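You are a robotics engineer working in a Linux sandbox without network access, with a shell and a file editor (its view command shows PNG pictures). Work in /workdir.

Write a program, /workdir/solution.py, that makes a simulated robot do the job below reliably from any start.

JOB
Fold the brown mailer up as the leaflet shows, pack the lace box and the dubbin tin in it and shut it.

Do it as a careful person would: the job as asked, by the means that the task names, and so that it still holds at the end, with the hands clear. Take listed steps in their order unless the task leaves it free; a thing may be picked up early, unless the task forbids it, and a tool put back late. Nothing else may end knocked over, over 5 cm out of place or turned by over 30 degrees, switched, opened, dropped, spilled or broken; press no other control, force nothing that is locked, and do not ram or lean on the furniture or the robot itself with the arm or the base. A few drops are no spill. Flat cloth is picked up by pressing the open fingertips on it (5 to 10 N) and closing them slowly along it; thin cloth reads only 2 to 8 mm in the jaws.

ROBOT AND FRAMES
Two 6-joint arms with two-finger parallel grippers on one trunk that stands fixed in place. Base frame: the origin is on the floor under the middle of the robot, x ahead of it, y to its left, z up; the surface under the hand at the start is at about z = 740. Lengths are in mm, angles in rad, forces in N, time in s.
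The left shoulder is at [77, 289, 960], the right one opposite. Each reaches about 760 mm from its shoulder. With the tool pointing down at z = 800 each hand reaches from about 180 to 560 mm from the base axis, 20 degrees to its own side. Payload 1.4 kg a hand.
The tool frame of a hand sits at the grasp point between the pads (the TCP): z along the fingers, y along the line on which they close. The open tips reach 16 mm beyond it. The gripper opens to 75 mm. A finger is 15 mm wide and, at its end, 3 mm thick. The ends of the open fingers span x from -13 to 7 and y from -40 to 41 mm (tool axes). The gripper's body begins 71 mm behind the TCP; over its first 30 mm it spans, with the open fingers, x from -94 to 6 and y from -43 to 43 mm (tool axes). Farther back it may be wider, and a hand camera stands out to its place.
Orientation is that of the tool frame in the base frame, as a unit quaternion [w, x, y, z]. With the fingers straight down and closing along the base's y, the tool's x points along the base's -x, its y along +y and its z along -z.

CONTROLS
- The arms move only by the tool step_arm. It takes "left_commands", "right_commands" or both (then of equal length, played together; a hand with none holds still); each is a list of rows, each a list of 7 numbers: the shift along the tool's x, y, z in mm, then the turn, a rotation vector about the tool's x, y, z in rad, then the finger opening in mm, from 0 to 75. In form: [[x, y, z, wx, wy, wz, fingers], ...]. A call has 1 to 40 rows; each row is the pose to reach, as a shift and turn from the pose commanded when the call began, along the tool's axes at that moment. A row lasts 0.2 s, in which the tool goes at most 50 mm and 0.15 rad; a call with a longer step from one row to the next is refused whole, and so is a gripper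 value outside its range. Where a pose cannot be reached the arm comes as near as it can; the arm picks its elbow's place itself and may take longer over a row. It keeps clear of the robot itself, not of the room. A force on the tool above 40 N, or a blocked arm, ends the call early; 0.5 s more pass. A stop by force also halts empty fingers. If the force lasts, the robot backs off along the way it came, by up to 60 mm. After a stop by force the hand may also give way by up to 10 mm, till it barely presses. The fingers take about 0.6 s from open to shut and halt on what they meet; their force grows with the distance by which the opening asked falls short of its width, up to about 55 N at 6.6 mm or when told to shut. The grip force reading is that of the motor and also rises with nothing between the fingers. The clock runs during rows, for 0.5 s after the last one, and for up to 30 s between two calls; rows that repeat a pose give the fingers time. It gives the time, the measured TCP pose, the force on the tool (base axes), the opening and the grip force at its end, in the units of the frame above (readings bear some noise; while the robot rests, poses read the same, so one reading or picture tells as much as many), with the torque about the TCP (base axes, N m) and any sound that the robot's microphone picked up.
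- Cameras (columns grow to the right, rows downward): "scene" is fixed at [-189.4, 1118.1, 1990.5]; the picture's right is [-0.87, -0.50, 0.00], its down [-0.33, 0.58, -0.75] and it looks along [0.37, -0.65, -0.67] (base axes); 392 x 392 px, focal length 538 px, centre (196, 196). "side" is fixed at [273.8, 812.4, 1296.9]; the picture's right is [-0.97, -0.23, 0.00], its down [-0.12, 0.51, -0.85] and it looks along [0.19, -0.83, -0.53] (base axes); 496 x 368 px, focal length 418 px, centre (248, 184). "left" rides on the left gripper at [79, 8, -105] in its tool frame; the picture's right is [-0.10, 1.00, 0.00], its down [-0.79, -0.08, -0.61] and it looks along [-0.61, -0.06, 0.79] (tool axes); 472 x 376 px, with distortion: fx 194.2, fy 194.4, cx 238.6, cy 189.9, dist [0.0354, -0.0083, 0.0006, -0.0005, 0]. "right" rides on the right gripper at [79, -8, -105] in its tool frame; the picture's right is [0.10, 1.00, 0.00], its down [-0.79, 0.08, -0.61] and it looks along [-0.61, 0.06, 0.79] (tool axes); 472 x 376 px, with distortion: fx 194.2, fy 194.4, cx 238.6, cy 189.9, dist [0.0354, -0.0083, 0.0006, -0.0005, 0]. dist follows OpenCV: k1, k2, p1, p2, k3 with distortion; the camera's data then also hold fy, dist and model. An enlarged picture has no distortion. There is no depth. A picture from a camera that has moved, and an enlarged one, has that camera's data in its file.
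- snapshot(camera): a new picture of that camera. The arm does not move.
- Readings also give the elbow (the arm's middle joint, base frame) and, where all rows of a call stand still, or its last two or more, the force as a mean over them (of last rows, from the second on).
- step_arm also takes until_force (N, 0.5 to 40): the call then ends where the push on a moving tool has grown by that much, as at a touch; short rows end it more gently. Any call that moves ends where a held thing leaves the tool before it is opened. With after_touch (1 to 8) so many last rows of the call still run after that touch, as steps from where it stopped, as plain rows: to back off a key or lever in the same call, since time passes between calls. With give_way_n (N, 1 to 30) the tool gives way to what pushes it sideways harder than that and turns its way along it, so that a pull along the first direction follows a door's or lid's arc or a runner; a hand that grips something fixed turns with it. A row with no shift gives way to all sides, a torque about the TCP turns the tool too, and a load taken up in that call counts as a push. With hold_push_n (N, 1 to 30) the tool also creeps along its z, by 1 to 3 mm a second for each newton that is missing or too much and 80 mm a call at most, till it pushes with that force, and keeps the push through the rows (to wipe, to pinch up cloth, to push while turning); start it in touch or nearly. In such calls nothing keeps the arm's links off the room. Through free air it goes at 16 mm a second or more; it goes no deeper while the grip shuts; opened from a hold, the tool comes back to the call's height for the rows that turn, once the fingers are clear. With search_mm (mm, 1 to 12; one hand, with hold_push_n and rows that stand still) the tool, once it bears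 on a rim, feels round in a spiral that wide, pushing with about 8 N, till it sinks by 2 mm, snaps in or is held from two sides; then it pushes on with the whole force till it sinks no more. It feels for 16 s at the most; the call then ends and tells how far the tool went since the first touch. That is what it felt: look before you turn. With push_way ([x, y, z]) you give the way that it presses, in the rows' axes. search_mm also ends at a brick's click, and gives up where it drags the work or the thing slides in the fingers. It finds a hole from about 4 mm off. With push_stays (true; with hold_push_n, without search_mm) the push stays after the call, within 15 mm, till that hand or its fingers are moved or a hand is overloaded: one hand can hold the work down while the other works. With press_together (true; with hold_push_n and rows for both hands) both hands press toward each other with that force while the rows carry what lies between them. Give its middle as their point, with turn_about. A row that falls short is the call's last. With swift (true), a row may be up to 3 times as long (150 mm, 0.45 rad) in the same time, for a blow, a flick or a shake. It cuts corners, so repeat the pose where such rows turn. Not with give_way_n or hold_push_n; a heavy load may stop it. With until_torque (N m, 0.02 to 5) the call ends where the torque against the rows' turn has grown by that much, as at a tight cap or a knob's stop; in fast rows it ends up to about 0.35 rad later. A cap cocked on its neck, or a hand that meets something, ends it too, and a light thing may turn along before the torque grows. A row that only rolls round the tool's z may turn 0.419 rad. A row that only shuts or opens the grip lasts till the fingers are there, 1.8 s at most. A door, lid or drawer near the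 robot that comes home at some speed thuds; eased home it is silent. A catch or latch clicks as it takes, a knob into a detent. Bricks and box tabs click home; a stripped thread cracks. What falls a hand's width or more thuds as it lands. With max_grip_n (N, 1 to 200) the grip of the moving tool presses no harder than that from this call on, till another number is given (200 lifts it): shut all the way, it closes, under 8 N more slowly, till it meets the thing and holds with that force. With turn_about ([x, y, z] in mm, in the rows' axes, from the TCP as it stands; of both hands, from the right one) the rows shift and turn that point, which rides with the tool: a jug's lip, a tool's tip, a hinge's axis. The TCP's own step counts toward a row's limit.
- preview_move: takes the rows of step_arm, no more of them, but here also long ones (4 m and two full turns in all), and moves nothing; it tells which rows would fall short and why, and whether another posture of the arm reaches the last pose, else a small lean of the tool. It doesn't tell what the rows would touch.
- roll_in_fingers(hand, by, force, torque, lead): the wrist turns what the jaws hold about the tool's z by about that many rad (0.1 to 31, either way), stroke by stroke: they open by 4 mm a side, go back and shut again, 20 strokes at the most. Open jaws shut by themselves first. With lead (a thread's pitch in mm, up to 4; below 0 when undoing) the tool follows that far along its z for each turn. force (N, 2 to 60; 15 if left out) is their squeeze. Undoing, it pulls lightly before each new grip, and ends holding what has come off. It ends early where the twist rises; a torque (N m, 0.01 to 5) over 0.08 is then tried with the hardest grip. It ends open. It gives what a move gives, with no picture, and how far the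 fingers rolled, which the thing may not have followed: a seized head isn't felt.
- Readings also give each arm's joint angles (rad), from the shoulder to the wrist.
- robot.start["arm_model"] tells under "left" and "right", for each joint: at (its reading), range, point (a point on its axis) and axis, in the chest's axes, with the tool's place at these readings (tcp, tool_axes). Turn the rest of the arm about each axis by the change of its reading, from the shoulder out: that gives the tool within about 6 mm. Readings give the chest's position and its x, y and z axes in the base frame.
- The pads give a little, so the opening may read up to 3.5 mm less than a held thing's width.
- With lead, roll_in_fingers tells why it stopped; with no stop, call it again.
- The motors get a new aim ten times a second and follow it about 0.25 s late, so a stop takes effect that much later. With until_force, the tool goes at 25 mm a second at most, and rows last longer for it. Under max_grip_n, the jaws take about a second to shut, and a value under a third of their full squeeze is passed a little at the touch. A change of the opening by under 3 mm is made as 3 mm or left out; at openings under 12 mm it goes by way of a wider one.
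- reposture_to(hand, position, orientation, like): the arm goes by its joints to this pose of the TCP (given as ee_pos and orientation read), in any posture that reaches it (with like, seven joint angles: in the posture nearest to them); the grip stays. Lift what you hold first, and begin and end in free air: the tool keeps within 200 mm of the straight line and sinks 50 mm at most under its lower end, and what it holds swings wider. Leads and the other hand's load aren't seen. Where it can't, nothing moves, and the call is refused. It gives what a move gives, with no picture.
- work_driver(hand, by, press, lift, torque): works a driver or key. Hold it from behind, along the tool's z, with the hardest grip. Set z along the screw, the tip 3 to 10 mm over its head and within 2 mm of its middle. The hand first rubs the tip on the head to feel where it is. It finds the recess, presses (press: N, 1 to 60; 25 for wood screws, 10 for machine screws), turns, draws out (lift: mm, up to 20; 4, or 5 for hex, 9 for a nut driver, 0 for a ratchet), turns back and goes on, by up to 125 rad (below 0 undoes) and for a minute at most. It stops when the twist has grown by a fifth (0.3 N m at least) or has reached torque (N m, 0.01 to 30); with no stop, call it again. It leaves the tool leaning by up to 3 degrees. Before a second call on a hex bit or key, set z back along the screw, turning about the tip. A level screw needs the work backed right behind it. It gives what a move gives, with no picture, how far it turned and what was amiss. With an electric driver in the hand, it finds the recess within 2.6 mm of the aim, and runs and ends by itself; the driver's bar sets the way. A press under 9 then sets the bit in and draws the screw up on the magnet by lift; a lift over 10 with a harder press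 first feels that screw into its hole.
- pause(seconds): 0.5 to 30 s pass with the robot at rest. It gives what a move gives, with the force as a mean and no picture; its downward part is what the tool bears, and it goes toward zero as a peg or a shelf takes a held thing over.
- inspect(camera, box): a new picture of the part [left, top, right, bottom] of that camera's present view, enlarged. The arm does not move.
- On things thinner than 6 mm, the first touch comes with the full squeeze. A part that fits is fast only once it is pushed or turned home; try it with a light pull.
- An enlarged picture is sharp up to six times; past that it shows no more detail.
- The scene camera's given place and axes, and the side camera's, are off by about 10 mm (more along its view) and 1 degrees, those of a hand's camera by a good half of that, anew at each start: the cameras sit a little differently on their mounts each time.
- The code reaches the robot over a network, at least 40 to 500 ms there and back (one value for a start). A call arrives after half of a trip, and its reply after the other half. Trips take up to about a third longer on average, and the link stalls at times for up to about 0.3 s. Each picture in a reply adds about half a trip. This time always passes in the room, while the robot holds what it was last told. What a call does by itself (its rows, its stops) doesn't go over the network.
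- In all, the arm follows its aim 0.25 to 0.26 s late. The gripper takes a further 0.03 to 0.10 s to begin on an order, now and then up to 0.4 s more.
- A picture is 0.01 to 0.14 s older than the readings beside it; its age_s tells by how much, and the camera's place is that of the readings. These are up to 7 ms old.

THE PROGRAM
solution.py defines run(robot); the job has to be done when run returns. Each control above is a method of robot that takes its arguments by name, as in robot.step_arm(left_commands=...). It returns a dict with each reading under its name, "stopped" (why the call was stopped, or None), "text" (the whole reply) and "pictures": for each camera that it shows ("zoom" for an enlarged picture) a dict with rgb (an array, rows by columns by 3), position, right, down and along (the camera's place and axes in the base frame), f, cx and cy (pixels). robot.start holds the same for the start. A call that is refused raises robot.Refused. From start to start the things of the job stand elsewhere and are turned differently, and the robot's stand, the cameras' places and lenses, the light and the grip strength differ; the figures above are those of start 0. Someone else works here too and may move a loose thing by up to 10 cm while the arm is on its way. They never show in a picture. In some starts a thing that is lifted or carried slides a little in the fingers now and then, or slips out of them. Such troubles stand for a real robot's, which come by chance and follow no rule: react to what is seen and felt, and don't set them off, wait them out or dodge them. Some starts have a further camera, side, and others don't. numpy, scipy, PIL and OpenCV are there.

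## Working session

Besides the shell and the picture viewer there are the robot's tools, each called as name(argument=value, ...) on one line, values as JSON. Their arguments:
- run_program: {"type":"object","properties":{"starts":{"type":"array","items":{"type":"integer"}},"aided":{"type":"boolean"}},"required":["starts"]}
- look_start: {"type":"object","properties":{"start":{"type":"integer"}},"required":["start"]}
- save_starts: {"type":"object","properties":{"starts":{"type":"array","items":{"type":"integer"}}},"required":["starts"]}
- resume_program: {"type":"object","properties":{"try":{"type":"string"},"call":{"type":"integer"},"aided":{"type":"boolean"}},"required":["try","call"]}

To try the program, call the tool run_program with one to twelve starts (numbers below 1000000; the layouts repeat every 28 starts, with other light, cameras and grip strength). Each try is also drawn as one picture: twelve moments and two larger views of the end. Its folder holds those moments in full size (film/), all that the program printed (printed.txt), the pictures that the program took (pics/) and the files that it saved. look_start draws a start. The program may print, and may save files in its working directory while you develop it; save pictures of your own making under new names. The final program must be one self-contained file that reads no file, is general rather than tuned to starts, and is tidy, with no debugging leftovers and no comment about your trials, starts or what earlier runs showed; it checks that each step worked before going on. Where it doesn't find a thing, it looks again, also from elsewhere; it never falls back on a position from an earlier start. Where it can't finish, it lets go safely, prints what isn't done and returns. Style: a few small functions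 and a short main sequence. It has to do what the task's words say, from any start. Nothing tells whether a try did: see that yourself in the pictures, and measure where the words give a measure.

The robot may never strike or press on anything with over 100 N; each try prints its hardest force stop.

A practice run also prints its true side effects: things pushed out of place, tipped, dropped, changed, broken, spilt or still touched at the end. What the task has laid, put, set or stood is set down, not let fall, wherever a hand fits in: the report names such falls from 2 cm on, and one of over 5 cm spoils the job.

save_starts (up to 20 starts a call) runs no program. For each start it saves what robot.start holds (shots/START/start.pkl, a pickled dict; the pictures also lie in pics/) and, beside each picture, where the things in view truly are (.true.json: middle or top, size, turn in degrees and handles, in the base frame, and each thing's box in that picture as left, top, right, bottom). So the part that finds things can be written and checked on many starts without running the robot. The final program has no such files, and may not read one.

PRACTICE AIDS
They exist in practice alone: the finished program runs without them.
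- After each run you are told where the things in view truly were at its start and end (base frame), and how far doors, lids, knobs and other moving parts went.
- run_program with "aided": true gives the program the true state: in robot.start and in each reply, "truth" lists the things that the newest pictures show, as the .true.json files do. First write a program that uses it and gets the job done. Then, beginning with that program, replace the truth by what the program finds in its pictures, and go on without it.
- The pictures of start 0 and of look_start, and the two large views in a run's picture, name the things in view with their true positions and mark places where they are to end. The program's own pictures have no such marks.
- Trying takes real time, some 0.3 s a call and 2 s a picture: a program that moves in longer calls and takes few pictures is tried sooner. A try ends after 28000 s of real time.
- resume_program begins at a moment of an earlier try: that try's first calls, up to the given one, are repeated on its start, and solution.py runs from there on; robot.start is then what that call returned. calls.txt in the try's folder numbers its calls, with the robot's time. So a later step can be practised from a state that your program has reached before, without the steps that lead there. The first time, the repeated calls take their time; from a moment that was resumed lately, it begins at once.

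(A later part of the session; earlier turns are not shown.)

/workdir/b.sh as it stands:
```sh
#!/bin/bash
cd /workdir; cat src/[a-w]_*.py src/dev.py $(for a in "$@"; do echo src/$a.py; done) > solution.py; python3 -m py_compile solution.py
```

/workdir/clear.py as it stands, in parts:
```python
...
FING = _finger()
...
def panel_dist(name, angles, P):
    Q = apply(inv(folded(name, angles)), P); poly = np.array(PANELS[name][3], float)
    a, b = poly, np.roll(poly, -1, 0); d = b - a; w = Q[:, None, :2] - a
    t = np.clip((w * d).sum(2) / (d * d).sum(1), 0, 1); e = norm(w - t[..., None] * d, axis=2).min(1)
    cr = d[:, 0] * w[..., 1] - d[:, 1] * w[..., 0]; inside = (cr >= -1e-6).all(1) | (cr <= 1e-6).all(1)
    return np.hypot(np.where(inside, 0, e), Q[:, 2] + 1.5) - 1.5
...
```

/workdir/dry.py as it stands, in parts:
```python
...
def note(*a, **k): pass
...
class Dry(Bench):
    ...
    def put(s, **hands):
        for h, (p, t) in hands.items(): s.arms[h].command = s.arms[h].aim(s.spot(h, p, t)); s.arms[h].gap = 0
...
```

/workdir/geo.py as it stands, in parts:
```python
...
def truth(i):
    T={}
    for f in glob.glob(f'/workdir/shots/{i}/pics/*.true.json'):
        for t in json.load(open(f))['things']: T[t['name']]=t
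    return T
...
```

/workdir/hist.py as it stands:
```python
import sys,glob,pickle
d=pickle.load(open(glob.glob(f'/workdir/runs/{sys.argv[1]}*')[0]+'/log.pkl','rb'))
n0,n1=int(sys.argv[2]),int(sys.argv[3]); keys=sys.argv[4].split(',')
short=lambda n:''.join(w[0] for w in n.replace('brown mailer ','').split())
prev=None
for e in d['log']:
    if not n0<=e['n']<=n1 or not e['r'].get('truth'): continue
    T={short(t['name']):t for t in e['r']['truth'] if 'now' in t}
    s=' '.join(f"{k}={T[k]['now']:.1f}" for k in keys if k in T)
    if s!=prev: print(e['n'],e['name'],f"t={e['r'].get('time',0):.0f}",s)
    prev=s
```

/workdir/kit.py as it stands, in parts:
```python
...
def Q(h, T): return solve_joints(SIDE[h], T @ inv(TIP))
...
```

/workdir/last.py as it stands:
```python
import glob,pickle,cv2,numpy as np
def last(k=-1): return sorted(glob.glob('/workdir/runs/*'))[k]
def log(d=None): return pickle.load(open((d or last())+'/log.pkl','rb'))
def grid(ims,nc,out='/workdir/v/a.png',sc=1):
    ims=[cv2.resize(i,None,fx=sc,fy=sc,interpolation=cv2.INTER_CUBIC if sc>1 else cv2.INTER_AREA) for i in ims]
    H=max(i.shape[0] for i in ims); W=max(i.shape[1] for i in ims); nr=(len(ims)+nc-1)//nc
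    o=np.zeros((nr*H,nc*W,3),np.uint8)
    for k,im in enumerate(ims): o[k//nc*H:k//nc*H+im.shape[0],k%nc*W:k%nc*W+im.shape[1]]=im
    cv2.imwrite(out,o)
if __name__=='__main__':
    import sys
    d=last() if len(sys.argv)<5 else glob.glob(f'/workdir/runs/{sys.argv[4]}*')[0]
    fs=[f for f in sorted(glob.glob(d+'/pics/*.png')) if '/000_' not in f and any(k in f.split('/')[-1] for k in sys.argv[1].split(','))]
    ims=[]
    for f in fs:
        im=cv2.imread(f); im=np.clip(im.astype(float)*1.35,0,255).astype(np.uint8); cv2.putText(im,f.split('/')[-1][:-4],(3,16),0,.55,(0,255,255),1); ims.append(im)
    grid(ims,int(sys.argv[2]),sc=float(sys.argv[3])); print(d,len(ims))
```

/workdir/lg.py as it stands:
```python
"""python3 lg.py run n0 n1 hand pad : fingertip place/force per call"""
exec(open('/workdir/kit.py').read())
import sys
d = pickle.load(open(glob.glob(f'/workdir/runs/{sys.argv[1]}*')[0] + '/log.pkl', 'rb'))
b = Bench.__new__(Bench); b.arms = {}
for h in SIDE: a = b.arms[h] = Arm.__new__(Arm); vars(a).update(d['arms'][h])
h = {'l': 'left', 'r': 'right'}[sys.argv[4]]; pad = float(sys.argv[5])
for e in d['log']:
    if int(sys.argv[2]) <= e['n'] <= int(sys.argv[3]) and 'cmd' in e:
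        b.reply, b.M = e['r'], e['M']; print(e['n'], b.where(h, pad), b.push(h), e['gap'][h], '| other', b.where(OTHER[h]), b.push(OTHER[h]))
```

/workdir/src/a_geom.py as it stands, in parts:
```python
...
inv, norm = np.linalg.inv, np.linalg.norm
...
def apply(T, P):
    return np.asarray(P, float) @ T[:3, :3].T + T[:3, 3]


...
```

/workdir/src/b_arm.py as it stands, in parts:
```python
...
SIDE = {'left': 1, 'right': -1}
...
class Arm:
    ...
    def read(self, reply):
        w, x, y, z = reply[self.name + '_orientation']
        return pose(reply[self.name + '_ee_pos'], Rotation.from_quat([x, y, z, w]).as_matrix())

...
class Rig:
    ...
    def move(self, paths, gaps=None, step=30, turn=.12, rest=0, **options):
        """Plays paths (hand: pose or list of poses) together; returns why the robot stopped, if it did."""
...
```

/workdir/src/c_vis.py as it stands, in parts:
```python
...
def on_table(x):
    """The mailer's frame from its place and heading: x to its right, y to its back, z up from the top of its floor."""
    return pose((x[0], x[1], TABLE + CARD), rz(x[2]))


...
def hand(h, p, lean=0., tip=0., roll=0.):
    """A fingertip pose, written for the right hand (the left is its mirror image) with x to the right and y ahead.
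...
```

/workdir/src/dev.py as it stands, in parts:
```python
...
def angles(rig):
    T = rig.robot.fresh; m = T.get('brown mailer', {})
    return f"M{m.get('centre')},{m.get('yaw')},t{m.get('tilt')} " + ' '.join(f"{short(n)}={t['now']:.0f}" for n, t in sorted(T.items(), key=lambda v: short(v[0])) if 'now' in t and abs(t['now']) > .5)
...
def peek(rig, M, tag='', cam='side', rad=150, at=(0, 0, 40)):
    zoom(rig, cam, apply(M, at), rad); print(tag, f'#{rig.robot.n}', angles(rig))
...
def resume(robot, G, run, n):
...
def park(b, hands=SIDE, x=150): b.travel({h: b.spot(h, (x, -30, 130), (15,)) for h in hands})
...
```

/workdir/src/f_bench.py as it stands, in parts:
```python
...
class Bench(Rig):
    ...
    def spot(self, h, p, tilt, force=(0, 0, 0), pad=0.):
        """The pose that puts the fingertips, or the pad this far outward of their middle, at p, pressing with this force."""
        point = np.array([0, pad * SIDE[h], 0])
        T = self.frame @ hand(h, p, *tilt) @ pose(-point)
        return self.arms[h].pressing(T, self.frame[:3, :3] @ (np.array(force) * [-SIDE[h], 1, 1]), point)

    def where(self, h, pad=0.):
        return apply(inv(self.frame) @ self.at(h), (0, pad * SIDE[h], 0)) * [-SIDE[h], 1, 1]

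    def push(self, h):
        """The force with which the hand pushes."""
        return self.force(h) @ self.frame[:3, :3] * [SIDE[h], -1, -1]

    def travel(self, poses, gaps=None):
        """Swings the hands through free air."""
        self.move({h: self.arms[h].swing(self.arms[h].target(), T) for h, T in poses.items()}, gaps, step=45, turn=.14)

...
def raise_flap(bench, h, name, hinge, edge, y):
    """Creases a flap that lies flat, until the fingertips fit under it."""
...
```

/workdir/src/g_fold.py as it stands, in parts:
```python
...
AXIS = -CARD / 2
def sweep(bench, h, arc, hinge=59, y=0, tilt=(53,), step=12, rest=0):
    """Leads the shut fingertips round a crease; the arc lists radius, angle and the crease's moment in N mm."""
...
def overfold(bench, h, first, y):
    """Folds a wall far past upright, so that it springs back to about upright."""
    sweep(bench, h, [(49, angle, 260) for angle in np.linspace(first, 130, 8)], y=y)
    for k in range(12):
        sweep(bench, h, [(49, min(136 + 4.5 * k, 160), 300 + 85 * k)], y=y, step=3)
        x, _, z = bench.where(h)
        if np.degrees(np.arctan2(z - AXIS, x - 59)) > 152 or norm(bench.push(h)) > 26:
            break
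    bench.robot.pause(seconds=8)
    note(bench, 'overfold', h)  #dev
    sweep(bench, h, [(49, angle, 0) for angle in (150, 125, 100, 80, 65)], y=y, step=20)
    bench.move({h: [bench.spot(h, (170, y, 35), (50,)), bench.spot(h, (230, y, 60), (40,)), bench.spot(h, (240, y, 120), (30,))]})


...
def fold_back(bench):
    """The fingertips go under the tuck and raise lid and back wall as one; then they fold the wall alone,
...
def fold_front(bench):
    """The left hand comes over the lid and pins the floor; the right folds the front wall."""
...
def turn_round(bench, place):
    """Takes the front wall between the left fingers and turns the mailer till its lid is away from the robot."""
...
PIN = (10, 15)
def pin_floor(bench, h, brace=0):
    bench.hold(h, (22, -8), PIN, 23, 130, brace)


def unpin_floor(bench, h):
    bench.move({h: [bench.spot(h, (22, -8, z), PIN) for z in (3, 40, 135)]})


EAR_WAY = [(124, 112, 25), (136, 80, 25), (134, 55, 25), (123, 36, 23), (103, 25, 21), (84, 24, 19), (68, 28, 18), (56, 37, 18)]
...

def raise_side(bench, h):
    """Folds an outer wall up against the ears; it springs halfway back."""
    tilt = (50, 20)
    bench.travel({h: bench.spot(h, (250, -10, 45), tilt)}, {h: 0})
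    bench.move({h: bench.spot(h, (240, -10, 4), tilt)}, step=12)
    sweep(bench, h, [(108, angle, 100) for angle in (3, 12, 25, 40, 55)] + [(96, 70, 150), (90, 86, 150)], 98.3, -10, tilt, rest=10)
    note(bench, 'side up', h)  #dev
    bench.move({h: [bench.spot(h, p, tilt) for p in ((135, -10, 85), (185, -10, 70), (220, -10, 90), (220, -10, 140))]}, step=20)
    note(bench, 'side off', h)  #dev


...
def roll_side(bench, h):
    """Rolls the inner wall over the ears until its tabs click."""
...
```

View /workdir/runs/048_start0/film.png

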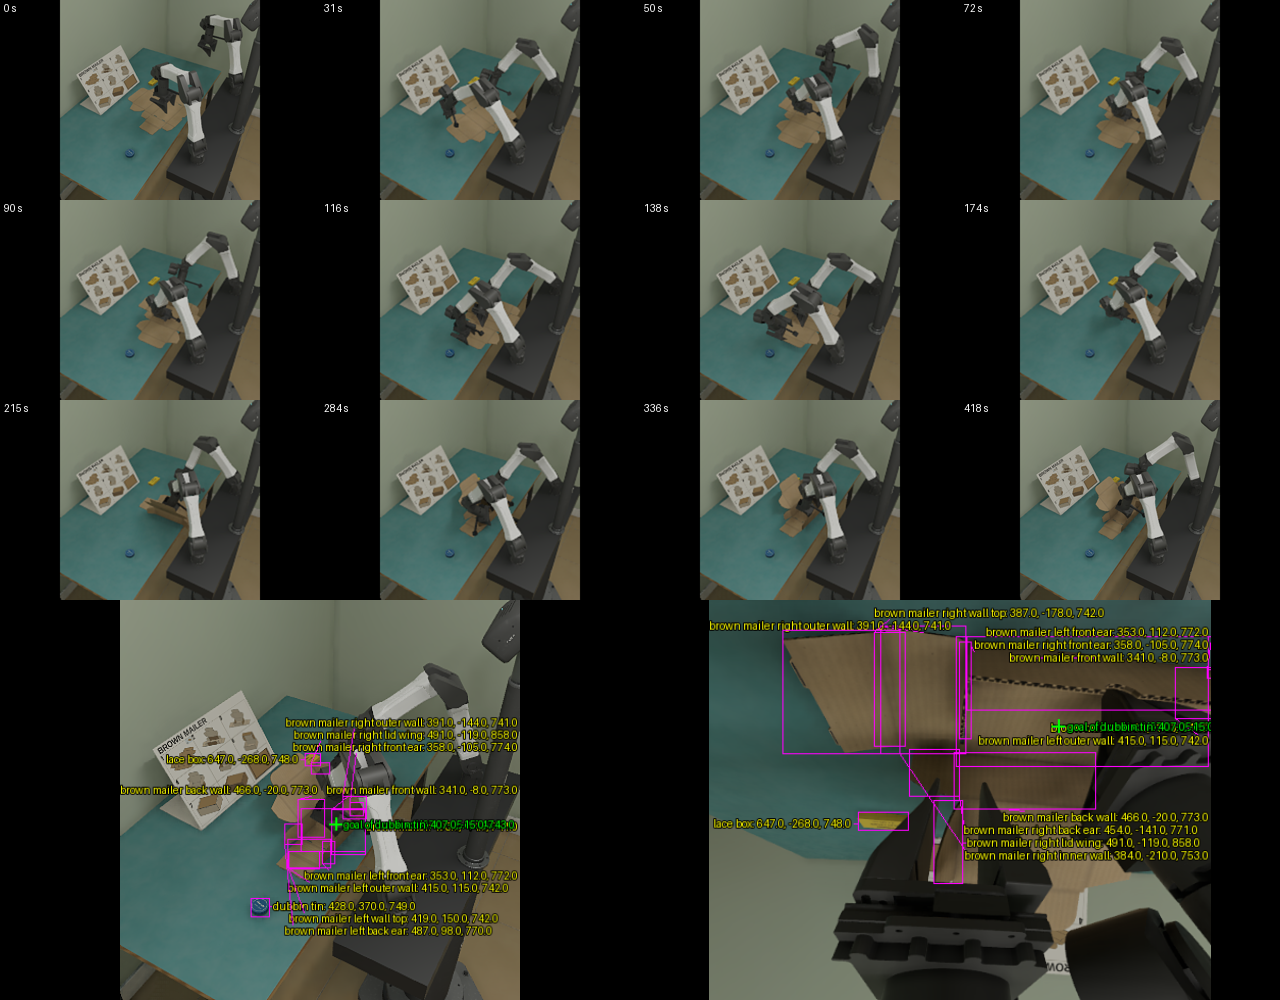

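```bash
cd /workdir && python3 lg.py 048 156 178 l 0; python3 hist.py 048 160 180 fw,bw,lfe,lbe,low; ls runs/048_start0/pics | tr '\n' ' '; ls runs/048_start0/film; cat ov.py
```

```text
157 [210.2 -21.7 128.6] [-0.8 -0.8 -0. ] 45 | other [ 22.2 -10.1 131.7] [-0.4  1.4 -0.4]
158 [210.1 -21.7 128.6] [-0.2 -0.9  0.3] 45 | other [19.5 -8.3 14.2] [ 1.1  0.2 -0.5]
159 [210.1 -22.  128.6] [-0.1 -0.3  0.5] 45 | other [20.7 -7.6  4.5] [ 0.3  0.1 -1.4]
160 [210.2 -22.5 128.2] [-0.4 -0.6 -0.2] 45 | other [20.8 -7.3  4.2] [ 0.9 -0.3 -5.8]
161 [210.2 -22.7 128.1] [-0.2 -0.3  0.6] 45 | other [21.4 -9.4  2.6] [-0.2  2.4 -7. ]
162 [210.2 -22.8 128.2] [-0.2 -0.  -0. ] 45 | other [20.2 -7.2  3.7] [ -0.6   0.4 -13.3]
163 [210.  -22.9 128.5] [-0.8  1.1  1. ] 45 | other [20.2 -6.8  4.1] [ -1.2   0.5 -17.4]
164 [209.7 -22.1 128.7] [-0.2 -0.2 -0.5] 45 | other [20.8 -7.5  3.5] [ -1.9   1.8 -20.3]
165 [209.8 -23.  128.6] [-0.3  1.3  0.2] 45 | other [19.6 -7.5  3.9] [ -1.1   1.  -21.9]
167 [ 200.8 -112.    68.7] [ 0.  -1.4  0.6] 0 | other [19.9 -7.7  4.1] [ -2.6   1.  -22.9]
168 [ 89.9 -62.   18.7] [-23.    0.7 -14.2] 0 | other [35.7  2.2  4.3] [ -6.1  -0.7 -27. ]
169 [ 89.9 -62.1  18.9] [-23.4   0.8 -15.2] 0 | other [35.6  2.4  4.4] [ -6.   -1.  -27.3]
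171 [180.  -10.8 118.6] [-0.   1.7  0.3] 0 | other [35.5  1.6  4. ] [ -6.   -0.3 -25.9]
173 [200.8 111.2  70.3] [0.2 2.  0.1] 0 | other [35.4  1.3  4. ] [ -5.7   0.3 -26.1]
174 [55.6 40.6 20.3] [-0.5  0.6 -1. ] 0 | other [35.2  2.1  4.2] [ -5.5  -1.2 -25.7]
175 [55.6 40.6 20.3] [-0.2  0.6 -0.8] 0 | other [35.6  1.6  4.1] [ -6.2  -0.3 -26.3]
177 [181.2   9.5 118.8] [ 0.2 -0.6  0.8] 0 | other [35.1  2.4  4.5] [ -5.8  -1.3 -27.2]
160 step_arm t=266 fw=88.4 bw=80.1 lfe=-39.9 lbe=-21.2 low=0.2
168 step_arm t=284 fw=93.9 bw=78.3 lfe=34.9 lbe=-21.2 low=-0.0
171 step_arm t=289 fw=94.9 bw=78.3 lfe=4.8 lbe=-21.2 low=-0.0
174 step_arm t=301 fw=91.8 bw=78.3 lfe=0.6 lbe=-21.2 low=-0.0
177 step_arm t=308 fw=90.5 bw=78.3 lfe=-0.7 lbe=-21.2 low=-0.0
179 step_arm t=310 fw=90.5 bw=78.3 lfe=-0.7 lbe=-21.2 low=0.0
180 step_arm t=311 lfe=-0.7 lbe=-21.2 low=0.0
000_left.json 000_left.png 000_right.json 000_right.png 000_scene.json 000_scene.png 000_side.json 000_side.png 002_left.json 002_left.png 003_right.json 003_right.png 009_left.json 009_left.png 010_right.json 010_right.png 016_left.json 016_left.png 017_right.json 017_right.png 023_left.json 023_left.png 024_right.json 024_right.png 029_left.json 029_left.png 030_right.json 030_right.png 059_right.json 059_right.png 070_right.json 070_right.png 098_left.json 098_left.png 107_left.json 107_left.png 109_right.json 109_right.png 126_left.json 126_left.png 129_left.json 129_left.png 141_left.json 141_left.png 145_right.json 145_right.png 157_left.json 157_left.png 169_right.json 169_right.png 173_right.json 173_right.png 174_left.json 174_left.png 175_right.json 175_right.png 180_left.json 180_left.png 185_left.json 185_left.png 186_right.json 186_right.png 197_right.json 197_right.png 202_left.json 202_left.png 204_left.json 204_left.png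 209_left.json 209_left.png 211_left.json 211_left.png 224_left.json 224_left.png 229_right.json 229_right.png 231_right.json 231_right.png 236_right.json 236_right.png 238_right.json 238_right.png 248_right.json 248_right.png 252_right.json 252_right.png 254_right.json 254_right.png 258_right.json 258_right.png 262_right.json 262_right.png 266_right.json 266_right.png 269_right.json 269_right.png 271_right.json 271_right.png 273_right.json 273_right.png 275_right.json 275_right.png 278_right.json 278_right.png 282_right.json 282_right.png 284_right.json 284_right.png 286_right.json 286_right.png 288_right.json 288_right.png 290_right.json 290_right.png 291_zoom.json 291_zoom.png 292_zoom.json 292_zoom.png 00_0s.png
01_31s.png
02_50s.png
03_72s.png
04_90s.png
05_116s.png
06_138s.png
07_174s.png
08_215s.png
09_284s.png
10_336s.png
11_418s.png
"""overlay of the model on logged pictures: python3 ov.py run n1 n2 ..."""
exec(open('/workdir/kit.py').read())
import sys
from last import grid
def overlay(c, E, M, an, sc=2):
    im = cv2.resize(np.clip(c['rgb'][..., ::-1] * 1.3, 0, 255).astype(np.uint8), None, fx=sc, fy=sc, interpolation=cv2.INTER_CUBIC)
    for n in PANELS:
        P = apply(inv(E) @ M @ folded(n, an), RIMS[n][0] if len(RIMS[n][0]) else CORNERS[n]); P = P[P[:, 2] > 20]
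        for u in (pixels(c, P) + .5) * sc: cv2.circle(im, (int(u[0]), int(u[1])), 1, (0, 255, 255), -1)
    return im
if __name__ == '__main__':
    d = pickle.load(open(glob.glob(f'/workdir/runs/{sys.argv[1]}*')[0] + '/log.pkl', 'rb')); ims = []
    for n in map(int, sys.argv[2:]):
        e = [e for e in d['log'] if e['n'] == n][0]; nx = [v for v in d['log'] if v['n'] > n and 'cmd' in v][0]
        ims.append(overlay(e['pic'], e['eye'], nx['M'], nx['angles']))
    grid(ims, 2, sc=.85)
```

```bash
cd /workdir && python3 -c "
from last import *
ims=[cv2.imread('runs/048_start0/'+f) for f in ('pics/202_left.png','film/09_284s.png','pics/236_right.png','pics/238_right.png')]
ims=[np.clip(cv2.resize(i,(900,int(900*i.shape[0]/i.shape[1])),interpolation=cv2.INTER_CUBIC)*1.4,0,255).astype(np.uint8) for i in ims]
grid(ims,2)"
```

```text
(no output)
```

View /workdir/v/a.png

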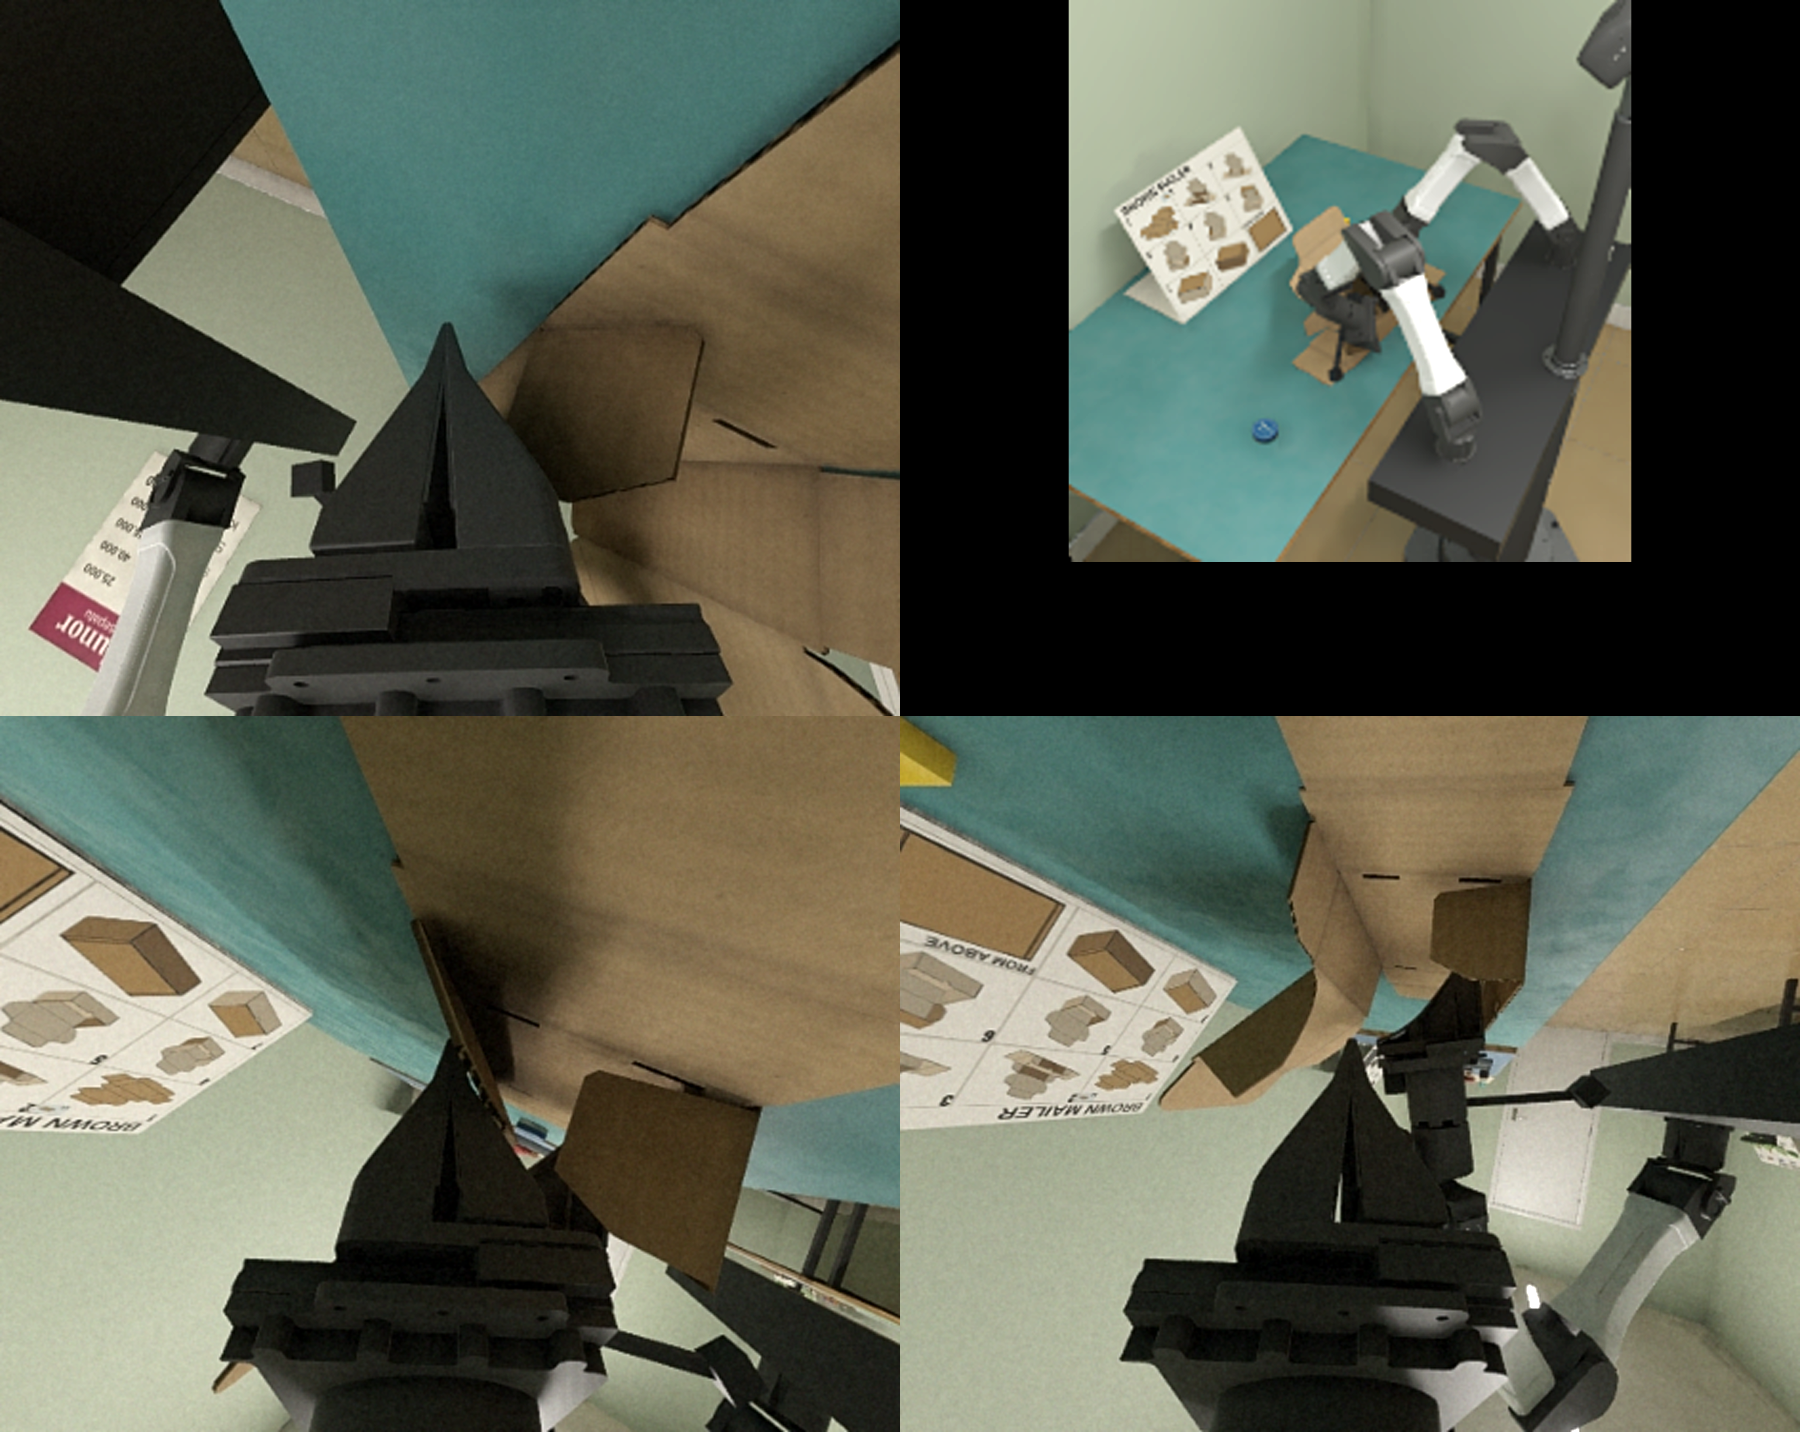

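```bash
cd /workdir
cat > t.py <<'EOF'
exec(open('/workdir/kit.py').read())
M = on_table([385, 0, -90])
def contact(s, p, tilt, a):
    """ear angle at first touch and contact height"""
    name = 'right ' + ('front' if s < 0 else 'back') + ' ear'
    T = hand('right', (p[0], s*p[1], p[2]), *tilt); P = apply(T, np.vstack([FING, FING*[1,-1,1]])); P = P[P[:,2]<70]
    for th in range(178, -70, -2):
        d = panel_dist(name, {**a, name: th}, P)
        if d.min() < .5: q = P[d.argmin()]; return th, round(q[2]), round(np.hypot(q[0]-95, abs(q[1])-59))
    return None
a = dict(back=90, front=90, lid=-33)
way = [(126,110,14),(138,82,11),(139,62,11),(136,50,13),(130,41,16),(118,30,21),(102,24,23),(84,24,20),(68,28,18),(58,35,18)]
for s, tl in ((-1, [(50,0,90),(50,12,90),(50,20,90),(55,20,45),(55,25,20),(45,-12,78)]), (1, [(52,12,0),(55,0,0),(55,-10,0),(55,10,30),(52,0,60),(50,17,95)])):
    for t in tl:
        print(s, t, ' '.join(f"{contact(s,p,t,a)}{'' if Q('right', M@hand('right',(p[0],s*p[1],p[2]),*t))[1]>.1 else '!'}".replace(' ','') for p in way))
EOF
time python3 t.py
```

```text
-1 (50, 0, 90) (-54,44,55) (-16,43,55) (6,43,54) (22,49,45) (36,46,43) (60,30,38) (86,29,38) (116,29,35) (138,27,41) (156,48,41)
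-1 (50, 12, 90) (-58,17,56) (-20,11,56) (2,14,42) (18,16,41) (34,23,39) (58,28,38) (86,29,32) (118,54,26) (148,57,32) (178,58,18)
-1 (50, 20, 90) (-58,18,57)! (-22,10,55) (0,15,42) (18,17,41) (34,20,39) (58,25,38) (86,29,32) (128,58,22) (178,48,0) (178,56,30)
-1 (55, 20, 45) (-50,23,56) (-12,31,56) (8,27,53) (22,29,53) (34,23,45) (58,25,36) (84,27,36) (114,18,33) (178,46,2) (178,38,15)
-1 (55, 25, 20) (-54,23,57) (-14,19,55) (6,19,54) (20,21,54) (34,22,42) (58,25,38) (84,23,31) (116,20,31) (178,51,3) (178,38,5)
-1 (45, -12, 78) (-32,44,56) (0,53,41) (22,48,45) (34,45,46) (48,48,48) (66,48,48) (88,31,41) (116,27,37) (138,21,42) (152,21,46)
1 (52, 12, 0) (-48,24,56) (-12,27,55) (8,27,55) (22,16,43) (38,19,42) (60,24,41) (84,25,39) (114,23,33) (138,24,34) (178,45,15)
1 (55, 0, 0) (-52,20,56) (-16,18,55) (6,15,44) (22,17,44) (36,20,42) (58,23,39) (84,25,39) (114,22,33) (178,47,4) (178,58,7)
1 (55, -10, 0) (-54,18,55)! (-18,13,56) (4,15,45) (20,17,44) (36,20,43) (58,24,40) (84,25,31) (116,24,28) (178,45,8) (178,39,7)
1 (55, 10, 30) (-48,19,56) (-12,20,55) (8,20,55) (22,13,45) (36,16,44) (58,21,40) (84,27,33) (114,24,35) (142,47,4) (178,47,2)
1 (52, 0, 60) (-56,12,57) (-16,15,55) (6,16,55) (20,11,47) (34,14,43) (58,25,35) (86,27,35) (116,27,30) (164,57,18) (178,55,0)
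1 (50, 17, 95) (-30,43,56) (0,44,55) (20,49,46) (32,46,47) (46,49,48) (64,44,45) (86,31,40) (114,27,36) (138,22,41) (152,22,45)
real	0m3.906s
user	0m3.256s
sys	0m0.187s
```

```bash
cd /workdir && python3 - <<'EOF'
s=open('src/g_fold.py').read()
a=s.index('EAR_WAY'); b=s.index('def raise_side')
s=s[:a]+'''EAR_WAY = [(175, 114, 25), (126, 111, 14), (138, 82, 11), (138, 60, 11), (130, 42, 16), (118, 30, 21), (102, 24, 23), (84, 24, 20), (68, 28, 18), (57, 36, 18)]
EAR_TILTS = {-1: [(50, 12, 90)] * 6 + [(50, 5, 90), (48, -3, 86), (46, -9, 80), (45, -12, 78)],
             1: [(54, 6, 35)] * 6 + [(54, 10, 45), (52, 13, 62), (50, 16, 82), (50, 17, 95)]}


def fold_ears(bench, h):
    """One fingertip leads each ear round its crease and far past square, so that it springs back to about square.
    It pushes low and rises as it goes, which keeps the ear from rubbing on the side flap."""
    for s, tilts in EAR_TILTS.items():
        way = [bench.spot(h, (x, s * y, z), tilt, (0, s * (x < 60), 0)) for (x, y, z), tilt in zip(EAR_WAY, tilts)]
        bench.travel({h: bench.spot(h, (200, s * 110, 70), tilts[0])}, {h: 0})
        bench.move({h: way[:5]}, step=12)
        note(bench, f'{s} ear half', h)  #dev
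        bench.move({h: way[5:]}, step=12, rest=20)
        note(bench, f'{s} ear', h)  #dev
        bench.move({h: [bench.spot(h, (x, s * y, z), tilts[-2]) for x, y, z in ((76, 29, 25), (104, 30, 45), (130, 25, 85), (180, 10, 120))]}, step=15)
        note(bench, f'{s} ear off', h)  #dev


def square_walls(bench, h):
    """Nudges the front wall and, by a wing of the lid, the back wall until their ears stand on the floor."""
    for way, tilt in (([(170, -90, 110), (72, -88, 48), (72, -59, 46), (72, -88, 48), (170, -90, 110)], (50, 12, 90)),
                      ([(190, 150, 135), (122, 150, 122), (122, 100, 122), (122, 135, 122), (190, 135, 135)], (50, 15, 0))):
        bench.travel({h: bench.spot(h, way[0], tilt)}, {h: 0})
        bench.move({h: [bench.spot(h, p, tilt) for p in way[1:3]]}, step=12)
        note(bench, 'nudge', h)  #dev
        bench.move({h: [bench.spot(h, p, tilt) for p in way[3:]]}, step=12)
        note(bench, 'nudged', h)  #dev


'''+s[b:]
s=s.replace('''    for k in range(12):
        sweep(bench, h, [(49, min(136 + 4.5 * k, 160), 300 + 85 * k)], y=y, step=3)
        x, _, z = bench.where(h)
        if np.degrees(np.arctan2(z - AXIS, x - 59)) > 152 or norm(bench.push(h)) > 26:
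            break''','''    for k in range(16):
        sweep(bench, h, [(52, min(136 + 3.5 * k, 160), 300 + 70 * k)], y=y, step=3)
        x, _, z = bench.where(h)
        print('   over', k, np.degrees(np.arctan2(z - AXIS, x - 59)).round(), bench.push(h), angles(bench))  #dev
        if np.degrees(np.arctan2(z - AXIS, x - 59)) > 152.5 or norm(bench.push(h)) > 32:
            break''').replace("[(49, angle, 260) for angle in np.linspace(first, 130, 8)]","[(51, angle, 260) for angle in np.linspace(first, 130, 8)]")
open('src/g_fold.py','w').write(s)
EOF
cat > t.py <<'EOF'
exec(open('/workdir/dry.py').read())
def seen(b,hands,doubt,near): b.angles.update({k:12 for k in doubt})
for soft,x,y in ((0,385,0),(1,385,0),(0,400,10),(0,370,-10)):
    b = Dry(on_table([x,y,-90]),soft); b.put(left=((200, -30, 130), (15,)), right=((200, -30, 130), (15,)))
    b.sets = [dict(back=84, lid=-33, tuck=19, front=88)]; b.lim=6; b.skip=('ear',)
    pin_floor(b,L); fold_ears(b,R); square_walls(b,R);  b.travel({R: b.spot(R,(238,-16,45),(8,),pad=37.5)})
    print()
EOF
python3 t.py 2>&1 | grep -v arc
```

```text
square_walls:121 n13 m0.31 rfinger-front=-0@12s0
square_walls:123 n13 m0.31 rfinger-front=4@0s0
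square_walls:121 n11 m0.69 rfinger-right wing=-1@7s0
square_walls:123 n9 m0.68 rfinger-right wing=-1@1s0


square_walls:121 n13 m0.37 rfinger-front=-0@12s0
square_walls:123 n13 m0.37 rfinger-front=4@0s0
square_walls:121 n11 m0.69 rfinger-right wing=-1@7s0
square_walls:123 n9 m0.68 rfinger-right wing=-1@1s0

fold_ears:108 n17 m0.09 
square_walls:121 n13 m0.24 rfinger-front=-0@12s0
square_walls:123 n13 m0.24 rfinger-front=4@0s0
square_walls:121 n11 m0.68 rfinger-right wing=-1@7s0
square_walls:123 n9 m0.67 rfinger-right wing=-1@1s0
```

```bash
cd /workdir && cat > src/x12.py <<'EOF'
def main(robot, G):
    b, M = resume(robot, G, '048', 87)
    fold_back(b); note(b, 'back done', R)
    fold_front(b); note(b, 'front done', R)
    b.angles.update(front=92, back=90, lid=-33); seen(b, (L, R), {'back': 6, 'lid': 10, 'front': 6})
    turn_round(b, (385, 0))
    park(b, x=200); seen(b, (L, R), {'back': 6, 'lid': 6, 'front': 6})
    pin_floor(b, R, 3); note(b, 'pinned', R)
    fold_ears(b, L); unpin_floor(b, R); b.travel({R: b.spot(R, (200, -8, 150), PIN)})
    pin_floor(b, L, 6); note(b, 'pinned', L)
    fold_ears(b, R); b.angles.update({f'{h} {e} ear': 88 for h in SIDE for e in ('front', 'back')}, front=86, back=86)
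    assert all(robot.truth[f'{h} {e} ear']['now'] > 70 for h in SIDE for e in ('front', 'back'))
    raise_flap(b, R, 'right inner', 165, 229, -16)
    square_walls(b, R)
    raise_side(b, R)
    roll_side(b, R); note(b, 'done', R); peek(b, b.M, rad=160); peek(b, b.M, rad=160, cam='scene')
EOF
./b.sh x12
```

```text
(no output)
```

resume_program(try="048_start0", call=87, aided=true)

```text
start 0: the program ran to its end; ended at 429 s after 176 calls; force stops 0; side effects: mailer is still touched; mailer right inner is still touched; picture: runs/049_start0/film.png
truly, at the start (base frame, mm): brown mailer middle [411.0, -49.0, 741.0], turned -98.0 degrees; lace box middle [647.0, -268.0, 748.0], turned -96.0 degrees; brown mailer inside top [415.0, -50.0, 743.0], turned -98.0 degrees; dubbin tin middle [428.0, 370.0, 749.0], turned 167.0 degrees; brown mailer left front ear middle [340.0, 84.0, 741.0], turned to -0.0 degrees (shut 90.0, open 0.0); brown mailer left wall top middle [435.0, 114.0, 741.0], turned to 0.0 degrees (shut 90.0, open 0.0); brown mailer left outer wall middle [430.0, 80.0, 741.0], turned to -0.0 degrees (shut 90.0, open 0.0); brown mailer left inner wall middle [440.0, 148.0, 741.0], turned to 0.0 degrees (shut 90.0, open 0.0); brown mailer front wall middle [322.0, -36.0, 741.0], turned to 0.0 degrees (shut 90.0, open 0.0); brown mailer left back ear middle [517.0, 58.0, 741.0], turned to 0.0 degrees (shut 90.0, open 0.0); brown mailer back wall middle [501.0, -62.0, 741.0], turned to -0.0 degrees (shut 90.0, open 0.0); brown mailer right front ear middle [305.0, -156.0, 741.0], turned to -0.0 degrees (shut 90.0, open 0.0); brown mailer right inner wall middle [382.0, -246.0, 741.0], turned to 0.0 degrees (shut 90.0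, open 0.0); brown mailer left lid wing middle [605.0, 34.0, 741.0], turned to 0.0 degrees (shut 90.0, open 0.0); brown mailer right outer wall middle [392.0, -178.0, 741.0], turned to -0.0 degrees (shut 90.0, open 0.0); brown mailer right wall top middle [387.0, -212.0, 741.0], turned to 0.0 degrees (shut 90.0, open 0.0)
truly, at the end (base frame, mm): brown mailer middle [384.0, -16.0, 741.0], turned -92.0 degrees; lace box middle [647.0, -268.0, 748.0], turned -96.0 degrees; brown mailer inside top [388.0, -16.0, 743.0], turned -92.0 degrees; dubbin tin middle [428.0, 370.0, 749.0], turned 167.0 degrees; brown mailer right inner wall middle [381.0, -116.0, 809.0], turned to 48.5 degrees (shut 90.0, open 0.0); brown mailer front wall middle [325.0, -14.0, 773.0], turned to 90.5 degrees (shut 90.0, open 0.0); brown mailer right wall top middle [380.0, -148.0, 797.0], turned to 57.9 degrees (shut 90.0, open 0.0); brown mailer right front ear middle [349.0, -111.0, 771.0], turned to 87.6 degrees (shut 90.0, open 0.0); brown mailer right outer wall middle [381.0, -132.0, 768.0], turned to 56.7 degrees (shut 90.0, open 0.0); brown mailer left front ear middle [354.0, 81.0, 771.0], turned to 86.8 degrees (shut 90.0, open 0.0); brown mailer right back ear middle [416.0, -114.0, 774.0], turned to 84.6 degrees (shut 90.0, open 0.0); brown mailer back wall middle [445.0, -18.0, 773.0], turned to 85.8 degrees (shut 90.0, open 0.0); brown mailer left back ear middle [422.0, 80.0, 774.0], turned to 84.6 degrees (shut 90.0, open 0.0); brown mailer right lid wing middle [474.0, -129.0, 855.0], turned to 1.4 degrees (shut 90.0, open 0.0); brown mailer left outer wall middle [388.0, 114.0, 742.0], turned to 0.7 degrees (shut 90.0, open 0.0); brown mailer lid middle [477.0, -19.0, 854.0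], turned to -26.7 degrees (shut 90.0, open 0.0)
truly, parts that move: brown mailer left front ear turns from 90 (shut) to 0 (open) degrees: -0 at the start, -70.9 to 151.1 on the way, 86.8 at the end; brown mailer left wall top turns from 90 (shut) to 0 (open) degrees: 0 at the start, 0 to 0 on the way, -0 at the end; brown mailer left outer wall turns from 90 (shut) to 0 (open) degrees: -0 at the start, -0 to 0.7 on the way, 0.7 at the end; brown mailer left inner wall turns from 90 (shut) to 0 (open) degrees: 0 at the start, 0 to 0 on the way, -0 at the end; brown mailer front wall turns from 90 (shut) to 0 (open) degrees: 0 at the start, 0 to 158.8 on the way, 90.5 at the end; brown mailer left back ear turns from 90 (shut) to 0 (open) degrees: 0 at the start, -53.2 to 147.7 on the way, 84.6 at the end; brown mailer back wall turns from 90 (shut) to 0 (open) degrees: -0 at the start, -0.1 to 153.4 on the way, 85.8 at the end; brown mailer right front ear turns from 90 (shut) to 0 (open) degrees: -0 at the start, -70.9 to 152.1 on the way, 87.6 at the end
14.0, 741.0],-91.0,t0 bw=86 fw=91 lbe=85 lfe=87 rbe=88 rfe=89 riw=16 rlw=2 row=78 rwt=12
side off #235 [220.   -8.3 136.1] F [ 0.1 -0.5  0.7] g0 M[386.0, -14.0, 741.0],-91.0,t0 bw=86 fw=91 l=-26 lbe=85 lfe=87 rbe=85 rfe=87 riw=11 row=39 rwt=7
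jaw 100 85 lag[0. 0. 0.] #239 [100.7 -10.7  84.6] F [-0.7  1.8 -0.1] g40 M[386.0, -14.0, 741.0],-91.0,t0 bw=86 fw=90 lbe=85 lfe=87 rbe=89 rfe=89 riw=12 rlw=2 row=86 rwt=8
jaw 88 82 lag[-1.1 -0.2  0.8] #242 [88.9 -9.2 81.8] F [-2.4  0.4 -2. ] g40 M[386.0, -14.0, 741.0],-91.0,t0 bw=86 fw=90 lbe=85 lfe=87 rbe=90 rfe=90 riw=20 rlw=2 row=90 rwt=17
jaw 80 75 lag[-1.1 -0.2  0.8] #244 [81.4 -8.8 74.6] F [-4.2  0.3 -3.9] g40 M[386.0, -14.0, 741.0],-91.0,t0 bw=86 fw=90 lbe=85 lfe=87 rbe=90 rfe=90 riw=24 rlw=2 row=90 rwt=40
jaw 76 66 lag[-1.1 -0.2  0.8] #246 [76.2 -9.4 64.9] F [-1.7 -0.4 -5. ] g40 M[386.0, -14.0, 741.0],-91.0,t0 bw=86 fw=90 lbe=85 lfe=87 rbe=90 rfe=90 riw=24 rlw=2 row=90 rwt=69
jaw 73 58 lag[-1.1 -0.2  0.8] #248 [ 72.3 -10.   57.8] F [-0.1  0.4 -4.1] g40 M[386.0, -14.0, 741.0],-91.0,t0 bw=86 fw=90 lbe=85 lfe=87 rbe=90 rfe=90 riw=22 rlw=2 row=90 rwt=86
jaw 71 51 lag[-1.1 -0.2  0.8] #250 [70.2 -9.9 50.7] F [-1.6  1.  -4.6] g37 M[386.0, -14.0, 741.0],-91.0,t0 bw=86 fw=90 lbe=85 lfe=87 rbe=90 rfe=90 riw=23 rlw=2 row=90 rwt=97
jaw 71 43 lag[-1.1 -0.2  0.8] #252 [70.7 -9.1 43.5] F [-1.7  0.  -4.5] g33 M[386.0, -14.0, 741.0],-91.0,t0 bw=86 fw=90 lbe=85 lfe=87 rbe=90 rfe=90 riw=37 rlw=2 row=90 rwt=98
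jaw 75 34 lag[-1.1 -0.2  0.8] #254 [ 75.7 -10.1  33.3] F [-1.9  0.7 -3.1] g26 M[386.0, -14.0, 741.0],-91.0,t0 bw=86 fw=90 lbe=85 lfe=87 rbe=90 rfe=90 riw=53 rlw=2 row=90 rwt=99
jaw 80 26 lag[-0.6  0.2 -1.8] #257 [78.8 -9.1 30.5] F [ -2.5   3.4 -16.3] g21 M[386.0, -14.0, 741.0],-91.0,t0 bw=86 fw=90 lbe=85 lfe=87 rbe=90 rfe=90 riw=62 rlw=2 row=90 rwt=98
jaw 86 22 lag[-0.6  0.2 -1.8] #259 [83.6 -9.4 29.3] F [ -5.9   3.8 -22.4] g20 M[386.0, -14.0, 741.0],-91.0,t0 bw=86 fw=90 lbe=85 lfe=87 rbe=90 rfe=90 riw=63 rlw=2 row=90 rwt=98
STOP 260 stopped in row 4 (right hand): the held thing left the tool; the commanded pose is now the measured one
done #261 [92.8 -8.8 76.8] F [ 0.2 -0.3  0.9] g16 M[384.0, -16.0, 741.0],-92.0,t0 bw=86 fw=90 l=-27 lbe=85 lfe=87 low=1 rbe=85 rfe=88 riw=48 rlw=1 row=57 rwt=58
 #262 M[384.0, -16.0, 741.0],-92.0,t0 bw=86 fw=90 l=-27 lbe=85 lfe=87 low=1 rbe=85 rfe=88 riw=48 rlw=1 row=57 rwt=58
 #263 M[384.0, -16.0, 741.0],-92.0,t0 bw=86 fw=90 l=-27 lbe=85 lfe=87 low=1 rbe=85 rfe=88 riw=48 rlw=1 row=57 rwt=58
```

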